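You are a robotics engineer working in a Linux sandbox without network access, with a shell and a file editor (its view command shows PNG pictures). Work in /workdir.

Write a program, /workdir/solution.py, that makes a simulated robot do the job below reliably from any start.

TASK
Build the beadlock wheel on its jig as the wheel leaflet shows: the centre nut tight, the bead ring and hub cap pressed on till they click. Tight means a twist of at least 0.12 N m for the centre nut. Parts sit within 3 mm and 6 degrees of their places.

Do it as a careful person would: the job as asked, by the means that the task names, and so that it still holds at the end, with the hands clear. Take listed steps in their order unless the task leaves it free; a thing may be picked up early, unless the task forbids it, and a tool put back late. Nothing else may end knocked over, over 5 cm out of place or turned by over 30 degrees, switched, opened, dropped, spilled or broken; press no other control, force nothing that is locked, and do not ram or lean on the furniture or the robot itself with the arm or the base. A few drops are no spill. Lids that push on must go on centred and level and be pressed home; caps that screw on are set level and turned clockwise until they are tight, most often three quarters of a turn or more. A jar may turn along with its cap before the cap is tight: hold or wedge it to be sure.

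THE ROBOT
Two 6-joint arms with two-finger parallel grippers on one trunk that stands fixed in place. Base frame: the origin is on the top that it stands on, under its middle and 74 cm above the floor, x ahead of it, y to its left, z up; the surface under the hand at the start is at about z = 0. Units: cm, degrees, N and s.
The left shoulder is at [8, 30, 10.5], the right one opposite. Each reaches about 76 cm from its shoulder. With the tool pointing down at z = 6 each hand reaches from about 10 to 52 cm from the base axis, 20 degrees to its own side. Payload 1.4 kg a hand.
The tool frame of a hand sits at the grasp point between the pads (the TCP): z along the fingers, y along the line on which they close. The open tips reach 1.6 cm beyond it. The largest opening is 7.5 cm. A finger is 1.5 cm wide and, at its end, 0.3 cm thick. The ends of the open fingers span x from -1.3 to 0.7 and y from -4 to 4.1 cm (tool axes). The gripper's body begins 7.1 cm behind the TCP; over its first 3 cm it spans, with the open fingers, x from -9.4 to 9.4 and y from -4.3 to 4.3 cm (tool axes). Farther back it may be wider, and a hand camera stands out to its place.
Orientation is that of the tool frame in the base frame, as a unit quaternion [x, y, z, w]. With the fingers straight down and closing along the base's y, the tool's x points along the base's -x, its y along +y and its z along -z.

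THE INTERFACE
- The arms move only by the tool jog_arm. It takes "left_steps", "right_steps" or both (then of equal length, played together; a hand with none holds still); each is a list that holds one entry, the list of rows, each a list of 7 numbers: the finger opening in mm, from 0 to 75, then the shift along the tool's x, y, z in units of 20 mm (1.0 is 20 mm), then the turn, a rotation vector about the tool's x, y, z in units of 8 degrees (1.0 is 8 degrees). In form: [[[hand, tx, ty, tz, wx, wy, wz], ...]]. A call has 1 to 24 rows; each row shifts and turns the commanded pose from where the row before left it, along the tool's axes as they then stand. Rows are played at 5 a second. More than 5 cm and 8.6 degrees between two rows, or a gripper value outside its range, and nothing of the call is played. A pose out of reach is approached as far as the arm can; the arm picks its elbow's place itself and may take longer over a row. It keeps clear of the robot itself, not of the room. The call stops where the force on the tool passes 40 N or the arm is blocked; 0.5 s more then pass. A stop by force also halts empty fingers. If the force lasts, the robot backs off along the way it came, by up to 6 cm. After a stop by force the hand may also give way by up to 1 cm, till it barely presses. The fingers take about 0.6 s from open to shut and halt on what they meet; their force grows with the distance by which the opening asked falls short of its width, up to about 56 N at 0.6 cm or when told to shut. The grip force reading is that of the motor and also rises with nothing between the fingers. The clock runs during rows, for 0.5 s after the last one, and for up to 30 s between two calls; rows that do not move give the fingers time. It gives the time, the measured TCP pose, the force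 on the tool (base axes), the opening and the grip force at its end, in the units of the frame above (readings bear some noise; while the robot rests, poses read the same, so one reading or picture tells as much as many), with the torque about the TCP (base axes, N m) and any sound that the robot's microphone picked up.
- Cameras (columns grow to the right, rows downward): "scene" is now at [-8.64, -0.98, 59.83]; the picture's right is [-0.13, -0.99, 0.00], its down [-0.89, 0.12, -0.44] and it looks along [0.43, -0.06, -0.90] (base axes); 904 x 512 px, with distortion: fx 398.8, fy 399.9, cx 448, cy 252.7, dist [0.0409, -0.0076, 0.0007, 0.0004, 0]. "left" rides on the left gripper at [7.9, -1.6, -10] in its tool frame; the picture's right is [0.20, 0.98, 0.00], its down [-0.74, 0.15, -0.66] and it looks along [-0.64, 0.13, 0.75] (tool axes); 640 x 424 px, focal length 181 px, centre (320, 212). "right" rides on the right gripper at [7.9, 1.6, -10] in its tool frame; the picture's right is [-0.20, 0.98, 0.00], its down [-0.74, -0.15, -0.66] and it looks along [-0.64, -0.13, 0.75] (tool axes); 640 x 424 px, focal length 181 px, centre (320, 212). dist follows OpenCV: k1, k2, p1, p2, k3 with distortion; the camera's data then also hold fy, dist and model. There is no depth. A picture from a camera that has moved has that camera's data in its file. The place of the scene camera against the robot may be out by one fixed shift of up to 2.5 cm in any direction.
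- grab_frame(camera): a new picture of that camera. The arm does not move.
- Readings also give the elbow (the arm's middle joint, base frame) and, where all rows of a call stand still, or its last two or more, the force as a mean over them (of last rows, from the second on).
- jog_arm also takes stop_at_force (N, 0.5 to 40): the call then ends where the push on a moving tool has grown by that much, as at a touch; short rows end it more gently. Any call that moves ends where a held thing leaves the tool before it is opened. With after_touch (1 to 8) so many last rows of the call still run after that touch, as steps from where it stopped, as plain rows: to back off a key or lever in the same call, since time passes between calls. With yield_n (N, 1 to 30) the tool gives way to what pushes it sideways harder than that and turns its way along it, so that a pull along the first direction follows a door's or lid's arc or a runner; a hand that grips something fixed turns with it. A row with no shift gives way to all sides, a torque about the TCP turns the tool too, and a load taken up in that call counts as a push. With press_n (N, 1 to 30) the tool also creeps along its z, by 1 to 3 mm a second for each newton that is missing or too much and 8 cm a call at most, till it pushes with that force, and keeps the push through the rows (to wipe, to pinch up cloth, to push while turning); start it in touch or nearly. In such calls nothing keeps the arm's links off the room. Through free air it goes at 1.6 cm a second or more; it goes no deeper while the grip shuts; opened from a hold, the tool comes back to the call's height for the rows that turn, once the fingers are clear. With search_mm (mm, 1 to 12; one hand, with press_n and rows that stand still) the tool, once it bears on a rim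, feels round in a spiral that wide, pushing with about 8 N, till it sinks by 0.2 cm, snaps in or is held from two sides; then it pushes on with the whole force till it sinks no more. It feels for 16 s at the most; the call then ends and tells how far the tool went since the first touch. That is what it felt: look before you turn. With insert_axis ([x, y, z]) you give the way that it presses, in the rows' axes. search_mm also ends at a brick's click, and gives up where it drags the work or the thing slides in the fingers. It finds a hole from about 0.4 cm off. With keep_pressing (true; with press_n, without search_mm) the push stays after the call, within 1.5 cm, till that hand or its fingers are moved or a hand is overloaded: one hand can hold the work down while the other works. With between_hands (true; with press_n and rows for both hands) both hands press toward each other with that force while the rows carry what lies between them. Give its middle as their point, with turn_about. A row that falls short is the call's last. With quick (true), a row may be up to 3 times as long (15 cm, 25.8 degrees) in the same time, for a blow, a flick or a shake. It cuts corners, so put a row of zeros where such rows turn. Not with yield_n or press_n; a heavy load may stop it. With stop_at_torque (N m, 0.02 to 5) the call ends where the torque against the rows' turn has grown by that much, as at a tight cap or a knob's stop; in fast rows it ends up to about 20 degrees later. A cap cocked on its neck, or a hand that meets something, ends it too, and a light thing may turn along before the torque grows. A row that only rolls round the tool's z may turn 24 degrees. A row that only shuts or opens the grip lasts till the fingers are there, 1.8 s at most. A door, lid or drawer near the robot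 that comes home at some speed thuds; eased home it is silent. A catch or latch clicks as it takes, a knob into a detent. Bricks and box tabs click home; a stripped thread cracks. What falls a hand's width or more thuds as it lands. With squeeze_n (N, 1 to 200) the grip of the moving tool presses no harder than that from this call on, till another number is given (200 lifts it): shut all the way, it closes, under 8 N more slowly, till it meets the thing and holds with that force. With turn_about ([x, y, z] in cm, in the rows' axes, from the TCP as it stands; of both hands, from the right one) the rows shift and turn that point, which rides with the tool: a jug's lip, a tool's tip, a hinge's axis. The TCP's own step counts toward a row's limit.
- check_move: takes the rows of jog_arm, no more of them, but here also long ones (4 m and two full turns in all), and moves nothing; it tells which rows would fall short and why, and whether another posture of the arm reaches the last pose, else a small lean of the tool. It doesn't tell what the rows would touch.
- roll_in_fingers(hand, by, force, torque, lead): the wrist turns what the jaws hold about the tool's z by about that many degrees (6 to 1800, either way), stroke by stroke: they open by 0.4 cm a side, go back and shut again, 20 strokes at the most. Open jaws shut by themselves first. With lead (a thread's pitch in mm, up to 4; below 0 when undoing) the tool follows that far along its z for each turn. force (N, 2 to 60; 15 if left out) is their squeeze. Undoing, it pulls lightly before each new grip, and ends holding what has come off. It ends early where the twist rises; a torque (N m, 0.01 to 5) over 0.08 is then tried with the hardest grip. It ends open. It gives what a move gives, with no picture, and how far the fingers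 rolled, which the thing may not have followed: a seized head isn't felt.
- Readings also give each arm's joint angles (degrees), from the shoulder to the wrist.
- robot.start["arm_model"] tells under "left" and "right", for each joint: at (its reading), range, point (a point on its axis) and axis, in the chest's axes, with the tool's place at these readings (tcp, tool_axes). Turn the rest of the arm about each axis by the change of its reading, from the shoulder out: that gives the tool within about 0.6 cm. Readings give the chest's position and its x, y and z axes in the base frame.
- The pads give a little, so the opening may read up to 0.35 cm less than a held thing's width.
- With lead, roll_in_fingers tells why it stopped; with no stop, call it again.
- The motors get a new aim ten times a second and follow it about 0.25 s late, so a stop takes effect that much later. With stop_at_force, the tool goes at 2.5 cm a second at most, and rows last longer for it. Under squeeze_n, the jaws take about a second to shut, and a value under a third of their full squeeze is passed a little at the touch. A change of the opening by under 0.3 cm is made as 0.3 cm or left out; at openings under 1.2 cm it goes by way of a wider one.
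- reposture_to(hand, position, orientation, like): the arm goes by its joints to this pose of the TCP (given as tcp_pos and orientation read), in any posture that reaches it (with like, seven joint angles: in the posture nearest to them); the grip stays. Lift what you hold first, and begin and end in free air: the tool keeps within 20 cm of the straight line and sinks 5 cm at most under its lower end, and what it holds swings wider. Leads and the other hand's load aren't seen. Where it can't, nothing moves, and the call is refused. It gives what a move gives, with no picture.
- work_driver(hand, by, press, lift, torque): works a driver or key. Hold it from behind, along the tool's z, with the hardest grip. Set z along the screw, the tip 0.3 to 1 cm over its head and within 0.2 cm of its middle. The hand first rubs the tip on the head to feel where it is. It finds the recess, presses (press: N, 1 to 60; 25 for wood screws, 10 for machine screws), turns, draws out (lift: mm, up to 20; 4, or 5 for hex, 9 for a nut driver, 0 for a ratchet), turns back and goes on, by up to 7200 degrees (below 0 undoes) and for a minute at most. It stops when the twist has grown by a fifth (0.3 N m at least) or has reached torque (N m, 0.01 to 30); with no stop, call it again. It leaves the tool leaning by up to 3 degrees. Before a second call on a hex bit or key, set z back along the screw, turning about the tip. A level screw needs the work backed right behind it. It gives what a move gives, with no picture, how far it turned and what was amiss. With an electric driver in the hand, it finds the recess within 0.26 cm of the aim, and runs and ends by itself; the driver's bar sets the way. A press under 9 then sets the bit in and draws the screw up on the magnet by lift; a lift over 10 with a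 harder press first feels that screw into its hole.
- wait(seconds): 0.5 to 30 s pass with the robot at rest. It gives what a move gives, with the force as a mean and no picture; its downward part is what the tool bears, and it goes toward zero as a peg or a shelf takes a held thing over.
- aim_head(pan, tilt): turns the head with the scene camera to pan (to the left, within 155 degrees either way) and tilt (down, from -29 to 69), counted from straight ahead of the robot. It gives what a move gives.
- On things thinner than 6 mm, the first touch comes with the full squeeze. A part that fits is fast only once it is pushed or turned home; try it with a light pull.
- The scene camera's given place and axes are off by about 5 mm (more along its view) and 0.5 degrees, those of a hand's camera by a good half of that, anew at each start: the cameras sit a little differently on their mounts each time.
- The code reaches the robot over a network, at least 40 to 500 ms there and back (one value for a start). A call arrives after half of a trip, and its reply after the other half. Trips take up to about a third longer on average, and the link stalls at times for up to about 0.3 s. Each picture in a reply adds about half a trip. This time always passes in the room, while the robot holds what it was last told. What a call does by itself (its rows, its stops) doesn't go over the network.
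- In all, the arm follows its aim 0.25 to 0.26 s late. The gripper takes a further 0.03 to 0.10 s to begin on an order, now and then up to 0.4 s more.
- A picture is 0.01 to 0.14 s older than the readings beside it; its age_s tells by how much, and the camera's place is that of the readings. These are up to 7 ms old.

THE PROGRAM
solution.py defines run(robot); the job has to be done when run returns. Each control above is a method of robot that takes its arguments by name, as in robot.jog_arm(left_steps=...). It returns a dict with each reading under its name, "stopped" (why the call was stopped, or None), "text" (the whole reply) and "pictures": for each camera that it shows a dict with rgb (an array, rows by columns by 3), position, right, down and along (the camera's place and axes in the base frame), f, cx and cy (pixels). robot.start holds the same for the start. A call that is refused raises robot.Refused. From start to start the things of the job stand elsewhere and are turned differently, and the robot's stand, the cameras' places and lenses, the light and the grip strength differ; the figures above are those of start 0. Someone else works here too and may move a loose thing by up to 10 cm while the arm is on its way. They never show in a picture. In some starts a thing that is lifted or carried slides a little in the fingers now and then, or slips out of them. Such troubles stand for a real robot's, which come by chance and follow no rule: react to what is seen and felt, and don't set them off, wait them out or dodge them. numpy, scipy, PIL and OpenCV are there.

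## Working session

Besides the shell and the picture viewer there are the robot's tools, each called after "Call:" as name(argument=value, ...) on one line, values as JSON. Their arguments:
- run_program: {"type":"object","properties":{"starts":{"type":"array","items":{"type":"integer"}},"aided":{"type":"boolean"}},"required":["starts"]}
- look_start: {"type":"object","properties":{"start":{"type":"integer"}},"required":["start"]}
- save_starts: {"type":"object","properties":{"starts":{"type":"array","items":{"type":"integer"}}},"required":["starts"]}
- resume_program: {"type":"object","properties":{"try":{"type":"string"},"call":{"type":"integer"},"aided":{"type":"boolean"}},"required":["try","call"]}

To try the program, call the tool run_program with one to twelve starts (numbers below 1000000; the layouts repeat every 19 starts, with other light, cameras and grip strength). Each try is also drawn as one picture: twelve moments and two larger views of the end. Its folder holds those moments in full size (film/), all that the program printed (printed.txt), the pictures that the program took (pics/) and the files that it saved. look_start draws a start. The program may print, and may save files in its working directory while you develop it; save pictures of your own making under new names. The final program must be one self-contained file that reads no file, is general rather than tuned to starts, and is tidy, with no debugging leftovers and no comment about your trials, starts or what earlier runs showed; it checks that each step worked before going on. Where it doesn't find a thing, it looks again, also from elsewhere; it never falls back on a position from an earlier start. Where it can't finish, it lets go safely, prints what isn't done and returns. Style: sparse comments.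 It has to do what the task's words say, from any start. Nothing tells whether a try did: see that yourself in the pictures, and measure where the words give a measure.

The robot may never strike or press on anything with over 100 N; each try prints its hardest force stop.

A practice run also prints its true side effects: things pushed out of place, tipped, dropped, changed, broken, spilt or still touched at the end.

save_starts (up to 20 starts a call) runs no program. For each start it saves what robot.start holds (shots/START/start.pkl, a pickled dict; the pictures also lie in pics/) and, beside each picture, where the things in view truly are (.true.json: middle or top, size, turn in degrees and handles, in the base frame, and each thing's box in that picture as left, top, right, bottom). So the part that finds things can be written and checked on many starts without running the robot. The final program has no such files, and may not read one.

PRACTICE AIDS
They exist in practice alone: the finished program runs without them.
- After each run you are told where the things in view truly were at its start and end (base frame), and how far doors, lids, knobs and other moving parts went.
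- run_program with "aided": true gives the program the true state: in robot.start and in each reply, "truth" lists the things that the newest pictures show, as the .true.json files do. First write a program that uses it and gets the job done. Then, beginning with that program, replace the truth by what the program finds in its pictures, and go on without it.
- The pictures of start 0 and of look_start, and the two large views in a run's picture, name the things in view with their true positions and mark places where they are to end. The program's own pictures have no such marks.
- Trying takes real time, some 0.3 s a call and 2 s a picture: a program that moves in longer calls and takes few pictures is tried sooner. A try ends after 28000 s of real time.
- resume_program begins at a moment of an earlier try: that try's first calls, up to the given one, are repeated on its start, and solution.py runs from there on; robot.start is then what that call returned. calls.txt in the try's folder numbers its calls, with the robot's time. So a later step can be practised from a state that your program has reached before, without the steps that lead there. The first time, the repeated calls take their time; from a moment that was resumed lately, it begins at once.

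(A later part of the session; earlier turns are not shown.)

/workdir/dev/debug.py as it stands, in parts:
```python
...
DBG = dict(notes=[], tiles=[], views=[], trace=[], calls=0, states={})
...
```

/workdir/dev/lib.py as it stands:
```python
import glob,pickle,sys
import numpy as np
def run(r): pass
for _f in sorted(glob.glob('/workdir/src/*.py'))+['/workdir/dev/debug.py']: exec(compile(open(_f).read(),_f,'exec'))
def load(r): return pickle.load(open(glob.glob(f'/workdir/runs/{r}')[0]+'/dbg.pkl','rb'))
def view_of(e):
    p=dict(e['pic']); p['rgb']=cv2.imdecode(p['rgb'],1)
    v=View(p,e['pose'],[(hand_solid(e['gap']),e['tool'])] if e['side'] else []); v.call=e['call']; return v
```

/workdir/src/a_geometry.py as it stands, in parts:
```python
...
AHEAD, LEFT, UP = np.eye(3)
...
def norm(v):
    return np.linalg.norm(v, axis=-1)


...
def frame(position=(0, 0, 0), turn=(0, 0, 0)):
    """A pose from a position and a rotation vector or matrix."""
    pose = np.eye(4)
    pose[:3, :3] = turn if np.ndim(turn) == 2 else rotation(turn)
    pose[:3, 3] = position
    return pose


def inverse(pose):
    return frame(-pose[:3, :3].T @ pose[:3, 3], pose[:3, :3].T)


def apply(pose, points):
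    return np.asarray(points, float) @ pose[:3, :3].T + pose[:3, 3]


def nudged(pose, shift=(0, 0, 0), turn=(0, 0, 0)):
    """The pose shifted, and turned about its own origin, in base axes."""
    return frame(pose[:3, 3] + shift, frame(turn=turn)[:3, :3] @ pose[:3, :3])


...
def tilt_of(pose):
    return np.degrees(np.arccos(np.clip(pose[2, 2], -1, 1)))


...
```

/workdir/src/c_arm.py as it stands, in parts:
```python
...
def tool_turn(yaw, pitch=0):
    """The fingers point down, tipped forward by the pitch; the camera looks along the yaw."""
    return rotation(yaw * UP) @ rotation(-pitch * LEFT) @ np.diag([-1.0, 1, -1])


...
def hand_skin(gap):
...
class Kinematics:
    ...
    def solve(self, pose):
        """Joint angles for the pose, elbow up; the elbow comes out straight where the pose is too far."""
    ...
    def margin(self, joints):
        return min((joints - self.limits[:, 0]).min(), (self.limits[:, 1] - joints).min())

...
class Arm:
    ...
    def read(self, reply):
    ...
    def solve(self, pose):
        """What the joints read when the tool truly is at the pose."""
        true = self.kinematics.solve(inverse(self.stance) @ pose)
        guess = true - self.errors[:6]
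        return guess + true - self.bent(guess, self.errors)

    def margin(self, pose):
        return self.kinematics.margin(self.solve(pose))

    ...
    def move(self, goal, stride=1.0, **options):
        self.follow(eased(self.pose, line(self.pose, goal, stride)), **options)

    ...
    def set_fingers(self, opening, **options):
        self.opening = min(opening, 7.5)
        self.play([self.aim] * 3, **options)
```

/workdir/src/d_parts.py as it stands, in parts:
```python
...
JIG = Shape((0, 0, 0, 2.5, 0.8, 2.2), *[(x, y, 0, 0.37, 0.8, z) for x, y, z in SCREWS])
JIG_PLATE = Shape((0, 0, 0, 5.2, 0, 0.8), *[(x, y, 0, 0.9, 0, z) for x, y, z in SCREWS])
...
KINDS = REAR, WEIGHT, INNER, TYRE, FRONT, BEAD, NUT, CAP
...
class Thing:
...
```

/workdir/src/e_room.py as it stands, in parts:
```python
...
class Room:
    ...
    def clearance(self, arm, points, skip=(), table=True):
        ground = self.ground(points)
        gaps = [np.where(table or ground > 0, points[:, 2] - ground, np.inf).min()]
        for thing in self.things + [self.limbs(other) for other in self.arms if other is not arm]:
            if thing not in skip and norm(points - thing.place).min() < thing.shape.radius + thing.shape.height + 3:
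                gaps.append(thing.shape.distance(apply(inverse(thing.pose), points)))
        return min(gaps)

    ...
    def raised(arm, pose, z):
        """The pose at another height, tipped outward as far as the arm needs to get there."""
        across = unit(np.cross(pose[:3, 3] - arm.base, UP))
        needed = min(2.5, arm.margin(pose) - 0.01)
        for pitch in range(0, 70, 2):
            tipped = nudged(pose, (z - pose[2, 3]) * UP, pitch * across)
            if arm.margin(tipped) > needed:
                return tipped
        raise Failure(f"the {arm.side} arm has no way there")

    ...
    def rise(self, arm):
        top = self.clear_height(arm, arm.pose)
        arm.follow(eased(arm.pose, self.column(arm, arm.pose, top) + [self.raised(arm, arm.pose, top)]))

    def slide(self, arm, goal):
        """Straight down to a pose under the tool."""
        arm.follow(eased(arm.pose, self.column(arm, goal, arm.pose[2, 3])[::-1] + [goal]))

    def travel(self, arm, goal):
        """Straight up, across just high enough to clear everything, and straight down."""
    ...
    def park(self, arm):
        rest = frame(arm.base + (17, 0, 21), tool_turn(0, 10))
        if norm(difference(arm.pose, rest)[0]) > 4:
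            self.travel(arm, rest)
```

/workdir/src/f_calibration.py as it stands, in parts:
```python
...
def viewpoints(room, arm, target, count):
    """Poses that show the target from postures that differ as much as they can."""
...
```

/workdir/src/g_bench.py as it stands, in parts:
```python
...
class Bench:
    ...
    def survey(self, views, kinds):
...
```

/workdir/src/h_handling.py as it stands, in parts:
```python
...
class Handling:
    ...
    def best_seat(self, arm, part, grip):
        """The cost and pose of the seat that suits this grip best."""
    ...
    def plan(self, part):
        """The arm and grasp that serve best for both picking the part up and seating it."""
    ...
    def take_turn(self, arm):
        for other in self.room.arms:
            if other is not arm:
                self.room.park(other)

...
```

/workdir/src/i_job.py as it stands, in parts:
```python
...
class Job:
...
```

```bash
cd /workdir && cat runs/013_start0/notes.txt | cut -c1-150 | head -120
```

```text
[0] Traceback (most recent call last):
  File "solution.py", line 1314, in run
    try: _run(Spy(robot))
         ~~~~^^^^^^^^^^^^
  File "solution.py", line 1250, in run
    job.build()
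    ~~~~~~~~~^^
  File "solution.py", line 1234, in build
    self.bench.set_up()
    ~~~~~~~~~~~~~~~~~^^
  File "solution.py", line 952, in set_up
    self.room.park(arm)
    ~~~~~~~~~~~~~~^^^^^
  File "solution.py", line 803, in park
    self.travel(arm, rest)
    ~~~~~~~~~~~^^^^^^^^^^^
  File "solution.py", line 798, in travel
    arm.follow(eased(start, eased(start, way) + self.column(arm, goal, heights[-1])[::-1] + [goal]))
    ~~~~~~~~~~^^^^^^^^^^^^^^^^^^^^^^^^^^^^^^^^^^^^^^^^^^^^^^^^^^^^^^^^^^^^^^^^^^^^^^^^^^^^^^^^^^^^^^
  File "solution.py", line 516, in follow
    self.play(aims + [aim], **options)
    ~~~~~~~~~^^^^^^^^^^^^^^^^^^^^^^^^^
  File "solution.py", line 494, in play
    raise Failure(f"a move is out of the {self.side} arm's reach")
<run_path>.Failure: a move is out of the left arm's reach
```

```bash
cd /workdir && python3 - <<'E'
s=open('/workdir/src/e_room.py').read()
s=s.replace("needed = min(2.5, arm.margin(pose) - 0.01)","needed = np.clip(arm.margin(pose) - 0.01, 1.2, 2.5)").replace("(17, 0, 21), tool_turn(0, 10)","(18, 0, 20), tool_turn(0, 15)")
open('/workdir/src/e_room.py','w').write(s)
E
cat > dev/mock.py <<'E'
from lib import *
import lib, json
NM={'tyre':'crawler tyre'}
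class Mock:
    class Refused(Exception): pass
    def __init__(s,i):
        s.start=pickle.load(open(f'/workdir/shots/{i}/start.pkl','rb')); s.r=dict(s.start); s.n=0; s.width=0
        s.k={d:Kinematics(s.start['arm_model'][d],frame(s.start['chest position'])) for d in ('left','right')}; s.p={d:s.k[d].tool for d in s.k}
    def jog_arm(s,left_steps=None,right_steps=None,**o):
        d='left' if left_steps else 'right'; DBG['calls']+=1
        for r in (left_steps or right_steps)[0]:
            assert norm(np.array(r[1:4]))*2<5 and norm(np.array(r[4:]))*8<8.6
            s.p[d]=s.p[d]@frame(np.array(r[1:4])*2,np.array(r[4:])*8); s.n+=1
        q=s.k[d].solve(s.p[d]); s.r.update({d+'_tcp_pos':s.p[d][:3,3],d+'_orientation':Rotation.from_matrix(s.p[d][:3,:3]).as_quat(),d+'_joint angles':np.insert(q,2,0),d+'_finger_gap':max(r[0]/10,s.width)})
        return dict(s.r)
def make(i):
    m=Mock(i); job=Job(m); b=job.bench; T={}
    for c in ('scene','left','right'):
        for t in json.load(open(f'/workdir/shots/{i}/pics/000_{c}.true.json'))['things']: T[t['name'],tuple(t['centre'])]=t
    tr=next(t['centre'] for t in T.values() if t['name']=='gearbox leaflet'); J=frame([tr[0]-33.85,tr[1]-49.5,0])
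    for a in job.room.arms: job.room.park(a)
    b.jig=Thing(JIG,J); b.workers=[a for a in job.room.arms if viewpoints(job.room,a,J[:3,3]+UP,10)]; job.room.things+=[b.jig,Thing(JIG_PLATE,J)]
    lib.tally=lambda v,k,m,*a:[(frame([*t['centre'][:2],0],(t['yaw'])*UP),1) for t in T.values() if t['name']==NM.get(k.name,k.name)]
    b.survey([],KINDS); return m,job
if __name__=='__main__':
  for i in map(int,sys.argv[1:] or range(19)):
    m,job=make(i); b,h,room=job.bench,job.handling,job.room; out=[]; t=time.time()
    for k in KINDS:
        for part in [p for p in b.loose if p.kind is k]:
            try:
                arm,g=h.plan(part); c=float(DBG['notes'][-1].split(' pitch')[0].split()[-1]); h.take_turn(arm); arm.opening=k.grip[0]+1.3; m.width=0
                cl=room.clearance(arm,apply(g,hand_skin(round(arm.opening,1))),[part],False)
                room.travel(arm,room.raised(arm,g,k.shape.height+3.6)); room.slide(arm,g); m.width=k.grip[0]; arm.set_fingers(0); arm.load=part; arm.grip=inverse(arm.pose)@part.pose
                seat=h.best_seat(arm,part,arm.grip)[1]; goal=seat@inverse(arm.grip); room.travel(arm,nudged(goal,(k.entry+.6)*UP)); arm.move(goal); part.pose=seat; arm.load=None; b.loose.remove(part); b.fitted.append(part); room.rise(arm)
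                out.append(f"{k.name[:2]}:{arm.side[0]}{180-tilt_of(g):.0f}"+(f"c{c:.0f}" if c>5 else '')+(f"!{cl:.1f}" if cl<1 else ''))
            except Failure as e: out.append(f'{k.name}: {e}'); arm.load=None
    print(i,''.join(a.side[0] for a in b.workers),*out,m.n,round(time.time()-t))
E
cd dev; python3 mock.py
```

```text
0 lr re:l0 br:l8 br:l0 br:l0 br:l32c8!0.9 in:l0 ty:l0 fr:l0 be:l16 ce:l8 hu:l16 835 6
1 r re:r0 br:r0 br:r0 br:r0 br:r0 in:r0 ty:r0 fr:r0 be:r0 ce:r0 hu:r0 748 3
2 lr re:r0 br:r8 br:r8 br:r16 br:r16 in:r0 ty:r16 fr:r8 be:r8 ce:r16 hu:r8 759 6
3 lr re:r0 br:r0 br:r8 br:r0 br:r16 inner ring: the right arm's way is blocked ty:r16 fr:r8 be:r16c7!0.4 ce:r16 hu:r8 721 6
4 lr re:r0 br:r0 br:r0 br:r0 br:r0 in:r8 ty:r8 fr:r8 be:r24 ce:r0 hu:r0 792 6
5 lr re:l0 br:l24 br:l0 br:l0 br:l24 in:l16c6!0.8 ty:l0 fr:l0 be:l0 ce:l8 hu:l0 823 6
6 lr re:l0 br:l0 br:l0 br:l0 brass weight: the left arm's way is blocked in:l0 ty:l0 fr:l8 be:l24 ce:l8 hub cap: the left arm's way is blocked 640 6
7 lr re:l0 br:l0 br:l16 br:l16 br:l0 in:l0 ty:l0 fr:l8 be:l16 ce:l0 hub cap: the left arm's way is blocked 724 5
8 lr re:l0 br:l16 br:l0 br:l0 br:l16 in:l0 ty:l0 bead ring: the left arm's way is blocked ce:l0 hu:l0 612 4
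9 lr re:r0 br:r0 br:r8 br:r16 br:r0 in:r0 ty:r16 fr:r8 be:r24 ce:r8 hu:r8 820 5
10 lr re:r0 brass weight: the right arm has no way there br:r8 br:r8 br:r8 in:r8 ty:r16 fr:r16 be:r0 ce:r0 hu:r8 702 5
11 lr re:r0 br:r0 br:r0 br:r0 br:r0 in:r0 ty:r0 fr:r0 be:r0 ce:r0 hu:r0 749 5
12 lr re:r0 br:r0 br:r0 br:r0 br:r0 in:r0 ty:r16 fr:r0 be:r0 ce:r0 hu:r0 785 5
13 lr re:l0 br:l0 br:l0 br:l32c6 br:l0 in:l0 ty:l0 fr:l8 be:l24 ce:l0 hub cap: the left arm's way is blocked 738 6
14 lr re:l0 br:l16 br:l16 br:l16 br:l16 in:l0 ty:l0 fr:l0 be:l0 ce:l8 hu:l24 789 5
15 lr re:l0 br:l0 br:l16 br:l0 br:l24 in:l8 ty:l8 fr:l8 be:l16 ce:l0 hu:l8 792 5
16 lr re:l0 br:l0 br:l0 br:l16 br:l0 in:l0c17!-0.3 ty:l0 fr:l0 be:l0 ce:l16 hu:l0 785 4
17 lr re:r8 br:r0 br:r0 br:r8 br:r0 inner ring: the right arm's way is blocked ty:r16 fr:r8 be:r8 ce:r16 hu:r8 696 5
18 lr re:r0 br:r0 br:r8 br:r0 br:r0 inner ring: the right arm's way is blocked ty:r16 fr:r16 be:r8 ce:r24 hu:r8 793 5
```

```bash
cd /workdir && ls . src dev exp runs && cat build.sh resume.sh && wc -l src/* dev/*.py
```

```text
.:
build.sh
dev
exp
pics
resume.sh
runs
shots
solution.py
src
start0
v

dev:
ba.py
base0.py
debug.py
explore_common.py
fing.py
fitmodel.py
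geo1.py
geo2.py
kin.py
lib.py
mock.py
mont.py
recal.py
t.py
t2.py
tiles.py
vv.py

exp:
e1.py
e2.py
e3.py

runs:
002_start0
003_start0
004_start1
004_start2
005_start1
005_start9
006_start17
006_start9
007_start4
007_start6
008_start2
009_start2
010_start0
010_start1
010_start4
011_start2
012_start2
013_start0
013_start2

src:
a_geometry.py
b_vision.py
c_arm.py
d_parts.py
e_room.py
f_calibration.py
g_bench.py
h_handling.py
i_job.py
#!/bin/bash
# build.sh final | dev [experiment file]
cd /workdir
if [ "$1" = final ]; then cat src/*.py | grep -v '#dbg$' > solution.py
else cat src/*.py $2 dev/debug.py > solution.py; fi
python3 -c "import solution" && wc -l solution.py
#!/bin/bash
# resume.sh TRY CALL [exp]: dev build that resumes from a checkpoint
cd /workdir; python3 - "$@" <<'P'
import sys,pickle
d=pickle.load(open(f'runs/{sys.argv[1]}/dbg.pkl','rb')); c=int(sys.argv[2])
open('/tmp/res.py','w').write((open(sys.argv[3]).read() if len(sys.argv)>3 else '')+f"\nRESUME={d['states'][c]!r}\nRESUME_AT={c}\n")
P
./build.sh dev /tmp/res.py
  186 src/a_geometry.py
  125 src/b_vision.py
  226 src/c_arm.py
  171 src/d_parts.py
   95 src/e_room.py
  128 src/f_calibration.py
  104 src/g_bench.py
  186 src/h_handling.py
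   29 src/i_job.py
   81 dev/ba.py
   33 dev/base0.py
   68 dev/debug.py
   16 dev/explore_common.py
   37 dev/fing.py
   47 dev/fitmodel.py
   29 dev/geo1.py
   46 dev/geo2.py
   55 dev/kin.py
    8 dev/lib.py
   37 dev/mock.py
   20 dev/mont.py
   25 dev/recal.py
   16 dev/t.py
   11 dev/t2.py
    6 dev/tiles.py
   13 dev/vv.py
 1798 total
```

```bash
cd /workdir && cat src/a_geometry.py src/b_vision.py
```

```text
"""Builds the beadlock wheel on its jig. Lengths are in cm, angles in degrees, in the base frame."""
import functools
import itertools
from dataclasses import dataclass

import cv2
import numpy as np
from scipy.spatial import ConvexHull
from scipy.spatial.transform import Rotation

AHEAD, LEFT, UP = np.eye(3)


class Failure(Exception):
    """A step did not work."""


# ---------------------------------------------------------------- geometry

def norm(v):
    return np.linalg.norm(v, axis=-1)


def unit(v):
    v = np.asarray(v, float)
    return v / np.maximum(norm(v), 1e-9)[..., None]


def wrap(angle, period=360):
    return (angle + period / 2) % period - period / 2


def heading(v):
    return np.degrees(np.arctan2(v[1], v[0]))


def turn_between(a, b, axis):
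    a, b = a - axis * (a @ axis), b - axis * (b @ axis)
    return np.degrees(np.arctan2(np.linalg.det([a, b, axis]), a @ b))


def rotation(turn):
    return cv2.Rodrigues(np.radians(np.asarray(turn, float)))[0]


def frame(position=(0, 0, 0), turn=(0, 0, 0)):
    """A pose from a position and a rotation vector or matrix."""
    pose = np.eye(4)
    pose[:3, :3] = turn if np.ndim(turn) == 2 else rotation(turn)
    pose[:3, 3] = position
    return pose


def inverse(pose):
    return frame(-pose[:3, :3].T @ pose[:3, 3], pose[:3, :3].T)


def apply(pose, points):
    return np.asarray(points, float) @ pose[:3, :3].T + pose[:3, 3]


def nudged(pose, shift=(0, 0, 0), turn=(0, 0, 0)):
    """The pose shifted, and turned about its own origin, in base axes."""
    return frame(pose[:3, 3] + shift, frame(turn=turn)[:3, :3] @ pose[:3, :3])


def difference(pose, reference):
    """The shift and turn that nudge the reference into the pose."""
    turn = Rotation.from_matrix(pose[:3, :3] @ reference[:3, :3].T).as_rotvec(degrees=True)
    return pose[:3, 3] - reference[:3, 3], turn


def line(start, end, stride):
    """Poses from the start (left out) to the end, a stride apart."""
    shift, turn = difference(end, start)
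    count = int(max(norm(shift) / stride, norm(turn) / 7)) + 1
    return [nudged(start, shift * k / count, turn * k / count) for k in range(1, count + 1)]


def eased(start, poses):
    """The same way, with its last stride slowed down."""
    shift, turn = difference(([start] + poses)[-2], poses[-1])
    return poses[:-1] + [nudged(poses[-1], shift * left, turn * left) for left in (0.45, 0.15, 0)]


def tilt_of(pose):
    return np.degrees(np.arccos(np.clip(pose[2, 2], -1, 1)))


def compass(count, phase=0):
    angles = np.radians(phase + np.arange(count) * 360 / count)
    return np.stack([np.cos(angles), np.sin(angles), np.zeros(count)], axis=1)


def lattice(*ticks):
    return np.array(list(itertools.product(*ticks)), float)


def grid(reach, step):
    """Level offsets that fill a disc."""
    ticks = np.arange(-int(reach / step), int(reach / step) + 1) * step
    offsets = lattice(ticks, ticks, [0])
    return offsets[norm(offsets) <= reach + 1e-6]


class Shape:
    """A solid made of upright tubes, each (x, y, bore radius, outer radius, bottom, top)."""

    def __init__(self, *tubes):
        self.tubes = np.array(tubes, float)
        self.radius = (norm(self.tubes[:, :2]) + self.tubes[:, 3]).max()
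        self.height = self.tubes[:, 5].max()
        self.skin = np.vstack([compass(int(8 + 8 * outer)) * outer + (x, y, z)
                               for x, y, _, outer, *ends in self.tubes for z in ends])

    def distance(self, points):
        x, y, bore, outer, bottom, top = self.tubes.T
        radius = np.hypot(points[:, :1] - x, points[:, 1:2] - y)
        beside = np.maximum(radius - outer, np.where(bore > 0, bore - radius, -np.inf))
        above = np.maximum(points[:, 2:] - top, bottom - points[:, 2:])
        return np.where((beside > 0) & (above > 0), np.hypot(beside, above), np.maximum(beside, above)).min()

    def hides(self, eye, points, shrink=0.02):
        hidden = np.zeros(len(points), bool)
        rays = points - eye
        rise = np.where(np.abs(rays[:, 2]) < 1e-9, 1e-9, rays[:, 2])
        for x, y, bore, outer, bottom, top in self.tubes:
            ends = (np.array([[bottom + shrink], [top - shrink]]) - eye[2]) / rise
            first, last = np.clip(ends.min(0), 0, 1), np.clip(ends.max(0), 0, 1)
            start, flat = eye[:2] - (x, y), rays[:, :2]
            closest = np.clip(-(flat @ start) / np.maximum((flat ** 2).sum(1), 1e-9), first, last)
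            near, enter, leave = (norm(start + flat * t[:, None]) for t in (closest, first, last))
            hidden |= (last > first) & (near < outer - shrink) & (np.maximum(enter, leave) > bore + shrink)
        return hidden

    def outline(self, eye, spacing):
        """Points and tangents of the edges that can be seen from the eye."""
        points, tangents = [], []
        for x, y, bore, outer, bottom, top in self.tubes:
            for radius, z in itertools.product((outer, bore) if bore else (outer,), (bottom, top)):
                spokes = compass(max(12, int(6.3 * radius / spacing)))
                points.append(spokes * radius + (x, y, z))
                tangents.append(np.cross(UP, spokes))
            toward = eye[:2] - (x, y)
            if norm(toward) > 1.5 * outer:
                heights = np.arange(bottom + spacing, top - spacing / 2, 1.5 * spacing)
                for side in (-1, 1):
                    spoke = compass(1, heading(toward) + side * np.degrees(np.arccos(outer / norm(toward))))
                    points.append(spoke * outer + (x, y, 0) + heights[:, None] * UP)
                    tangents.append(np.tile(UP, (len(heights), 1)))
        points, tangents = np.vstack(points), np.vstack(tangents)
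        seen = ~self.hides(eye, points)
        return points[seen], tangents[seen]


class Hulls:
    """A solid made of convex pieces, each given by its corners."""

    def __init__(self, *pieces):
        self.pieces = [ConvexHull(corners) for corners in pieces]

    def hides(self, eye, points, grow=0.08):
        hidden = np.zeros(len(points), bool)
        for piece in self.pieces:
            height = piece.equations @ np.append(eye, 1) - grow
            slope = (points - eye) @ piece.equations[:, :3].T
            crossing = -height / np.where(slope == 0, 1e-9, slope)
            first = np.where(slope < 0, crossing, 0).max(1)
            hidden |= first < np.minimum(np.where(slope >= 0, crossing, 1).min(1), 1)
        return hidden

    def outline(self, eye, spacing):
        """Points and tangents of the silhouette."""
        points, tangents = [], []
        for piece in self.pieces:
            facing = piece.equations @ np.append(eye, 1) > 0
            for face, corner in np.argwhere(facing[:, None] & ~facing[piece.neighbors]):
                a, b = piece.points[np.delete(piece.simplices[face], corner)]
                count = int(norm(b - a) / spacing) + 1
                edge = a + (b - a) * (np.arange(count)[:, None] + 0.5) / count
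                beside = 0.02 * unit(np.cross(b - a, a - eye))
                beyond = [self.hides(eye, eye + 3 * (edge + side * beside - eye), 0) for side in (-1, 1)]
                points.append(edge[beyond[0] != beyond[1]])
                tangents.append(np.tile(unit(b - a), (len(points[-1]), 1)))
        return np.vstack(points), np.vstack(tangents)

# ---------------------------------------------------------------- pictures

class View:
    """A picture, the pose of its camera (right, down, along) and the solids that block its sight."""

    def __init__(self, picture, pose, blockers=()):
        rgb = np.ascontiguousarray(picture["rgb"])
        self.focal = np.array([picture["f"], picture.get("fy", picture["f"])])
        self.centre = np.array([picture["cx"], picture["cy"]]) - 0.5
        if picture.get("dist") is not None:
            lens = np.array([[self.focal[0], 0, self.centre[0]], [0, self.focal[1], self.centre[1]], [0, 0, 1]])
            rgb = cv2.undistort(rgb, lens, np.array(picture["dist"], float))
        self.image = cv2.GaussianBlur(rgb.astype(np.float32), (0, 0), 0.6)
        self.size = np.array(rgb.shape[1::-1])
        self.pose, self.blockers = pose, list(blockers)

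    @staticmethod
    def reported_pose(picture):
        axes = np.array([picture["right"], picture["down"], picture["along"]], float).T
        return frame(picture["position"], Rotation.from_matrix(axes).as_matrix())

    @property
    def eye(self):
        return self.pose[:3, 3]

    def colours(self):
        """Masks of the parts' colours, judged against the grey of the table."""
        spots = self.image[::4, ::4].reshape(-1, 3)
        greyish = spots[(spots.min(1) > 0.7 * spots.max(1)) & (spots[:, 1] >= np.median(spots[:, 1]))]
        balanced = (self.image + 3) / (np.median(greyish, axis=0) if len(greyish) else 150)
        red, green, blue = np.moveaxis(balanced, 2, 0)
        masks = {"red": (green < 0.55 * red) & (blue > 0.6 * green),
                 "brass": (blue < 0.68 * green) & (green < 1.05 * red) & (green > 0.45 * red),
                 "blue": red < 0.72 * blue,
                 "black": (balanced.max(2) < 0.45) & (balanced.min(2) > 0.55 * balanced.max(2)),
                 "grey": (green > 0.3) & (balanced.min(2) > 0.55 * balanced.max(2))}
        return {name: mask.astype(np.float32) for name, mask in masks.items()}

    def project(self, points):
        local = (points - self.eye) @ self.pose[:3, :3]
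        return local[..., :2] / np.maximum(local[..., 2:], 0.1) * self.focal + self.centre

    def on_level(self, pixels, z):
        flat = (np.asarray(pixels, float) - self.centre) / self.focal
        rays = np.concatenate([flat, np.ones_like(flat[..., :1])], axis=-1) @ self.pose[:3, :3].T
        return self.eye + rays * (z - self.eye[2]) / np.minimum(rays[..., 2:], -1e-3)

    def pixel_size(self, point):
        return max((point - self.eye) @ self.pose[:3, 2], 2.0) / self.focal[0]

    def sample(self, pixels, image=None):
        image = self.image if image is None else image
        flat = pixels.reshape(-1, 2).astype(np.float32)
        rows = np.resize(flat, (len(flat) // 512 + 1, 512, 2))
        values = cv2.remap(image, rows, None, cv2.INTER_LINEAR, borderMode=cv2.BORDER_REPLICATE)
        return values.reshape(-1, *image.shape[2:])[:len(flat)].reshape(pixels.shape[:-1] + image.shape[2:])

    def shows(self, points, blockers=()):
        pixels = self.project(points)
        seen = ((pixels > 3) & (pixels < self.size - 4)).all(1)
        for solid, pose in self.blockers + list(blockers):
            back = inverse(pose)
            seen &= ~solid.hides(apply(back, self.eye), apply(back, points))
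        return seen

    def edges(self, shape, pose, blockers=(), gap=2.0):
        """The shape's visible edge points in its own frame, with their pixels and normals in the picture."""
        local, tangents = shape.outline(apply(inverse(pose), self.eye), gap * self.pixel_size(pose[:3, 3]))
        seen = self.shows(apply(pose, local), blockers)
        local, tangents = local[seen], tangents[seen]
        pixels = self.project(apply(pose, local))
        along = unit(self.project(apply(pose, local + 0.01 * tangents)) - pixels)
        return local, pixels, along[:, ::-1] * (1, -1)

    def contrast(self, pixels, normals):
        a, b = self.sample(pixels + 0.7 * normals), self.sample(pixels - 0.7 * normals)
        return norm(a - b) / np.sqrt((a + b).mean(-1) + 30)

    def agreement(self, pixels, normals):
        """From 0 to 1: how well the picture bears out these edges."""
        across, along = self.contrast(pixels, normals), self.contrast(pixels, normals[..., ::-1] * (1, -1))
        return ((across - along) / (across + along + 0.5)).mean(-1)

    def search(self, shape, pose, offsets, blockers=()):
        """The best of the pose's shifted copies, and its agreement."""
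        local, _, normals = self.edges(shape, pose, blockers)
        if len(local) < 8:
            return pose, 0.0
        skip = len(local) // 130 + 1
        scores = self.agreement(self.project(apply(pose, local[::skip]) + offsets[:, None]), normals[::skip])
        return nudged(pose, offsets[scores.argmax()]), scores.max()

    def nearest_edges(self, pixels, normals, reach):
        """How far along each normal the picture has an edge, and how sure that edge is."""
        steps = np.arange(-reach, reach + 0.01, 0.25)
        contrast = self.contrast(pixels[:, None] + normals[:, None] * steps[:, None], normals[:, None])
        contrast = cv2.GaussianBlur(contrast, (7, 1), 1.5, borderType=cv2.BORDER_REPLICATE)
        peaks = (contrast[:, 1:-1] >= contrast[:, :-2]) & (contrast[:, 1:-1] > contrast[:, 2:])
        best = (contrast[:, 1:-1] * peaks * np.exp(-1.5 * (steps[1:-1] / reach) ** 2)).argmax(1)
        rows = np.arange(len(pixels))
        before, peak, after = (contrast[rows, best + k] for k in range(3))
        fraction = np.clip((before - after) / np.minimum(before - 2 * peak + after, -1e-6) / 2, -1, 1)
        return steps[best + 1] + 0.25 * fraction, peaks[rows, best] * peak ** 2 / (peak ** 2 + 1)

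    def fit(self, shape, pose, spread, prior=None, blockers=()):
        """Fits the shape's pose to the edges. The spread's columns are the shifts and turns expected from the prior."""
        prior = pose if prior is None else prior
        spread = np.diag(spread) if np.ndim(spread) == 1 else spread
        amounts = np.linalg.lstsq(spread, np.concatenate(difference(pose, prior)), rcond=1e-6)[0]
        for reach in (2.5, 2.0, 1.5, 1.5, 1.25, 1.25):
            local, pixels, normals = self.edges(shape, pose, blockers, 1.5)
            if len(local) < 8:
                return pose, 0.0
            misses, weights = self.nearest_edges(pixels, normals, reach)
            weights = weights / (1 + (misses / (0.4 * reach)) ** 2) / 0.6 ** 2
            moved = [self.project(apply(nudged(pose, d[:3], d[3:]), local)) for d in np.eye(6) * 0.01]
            slopes = ((np.array(moved) - pixels) * normals).sum(-1).T / 0.01 @ spread
            stiffness = slopes.T @ (slopes * weights[:, None]) + np.eye(len(amounts))
            amounts += np.linalg.solve(stiffness, slopes.T @ (weights * misses) - amounts)
            pose = nudged(prior, *(spread @ amounts).reshape(2, 3))
        _, pixels, normals = self.edges(shape, pose, blockers, 1.5)
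        return pose, self.agreement(pixels, normals) if len(pixels) else 0.0
```

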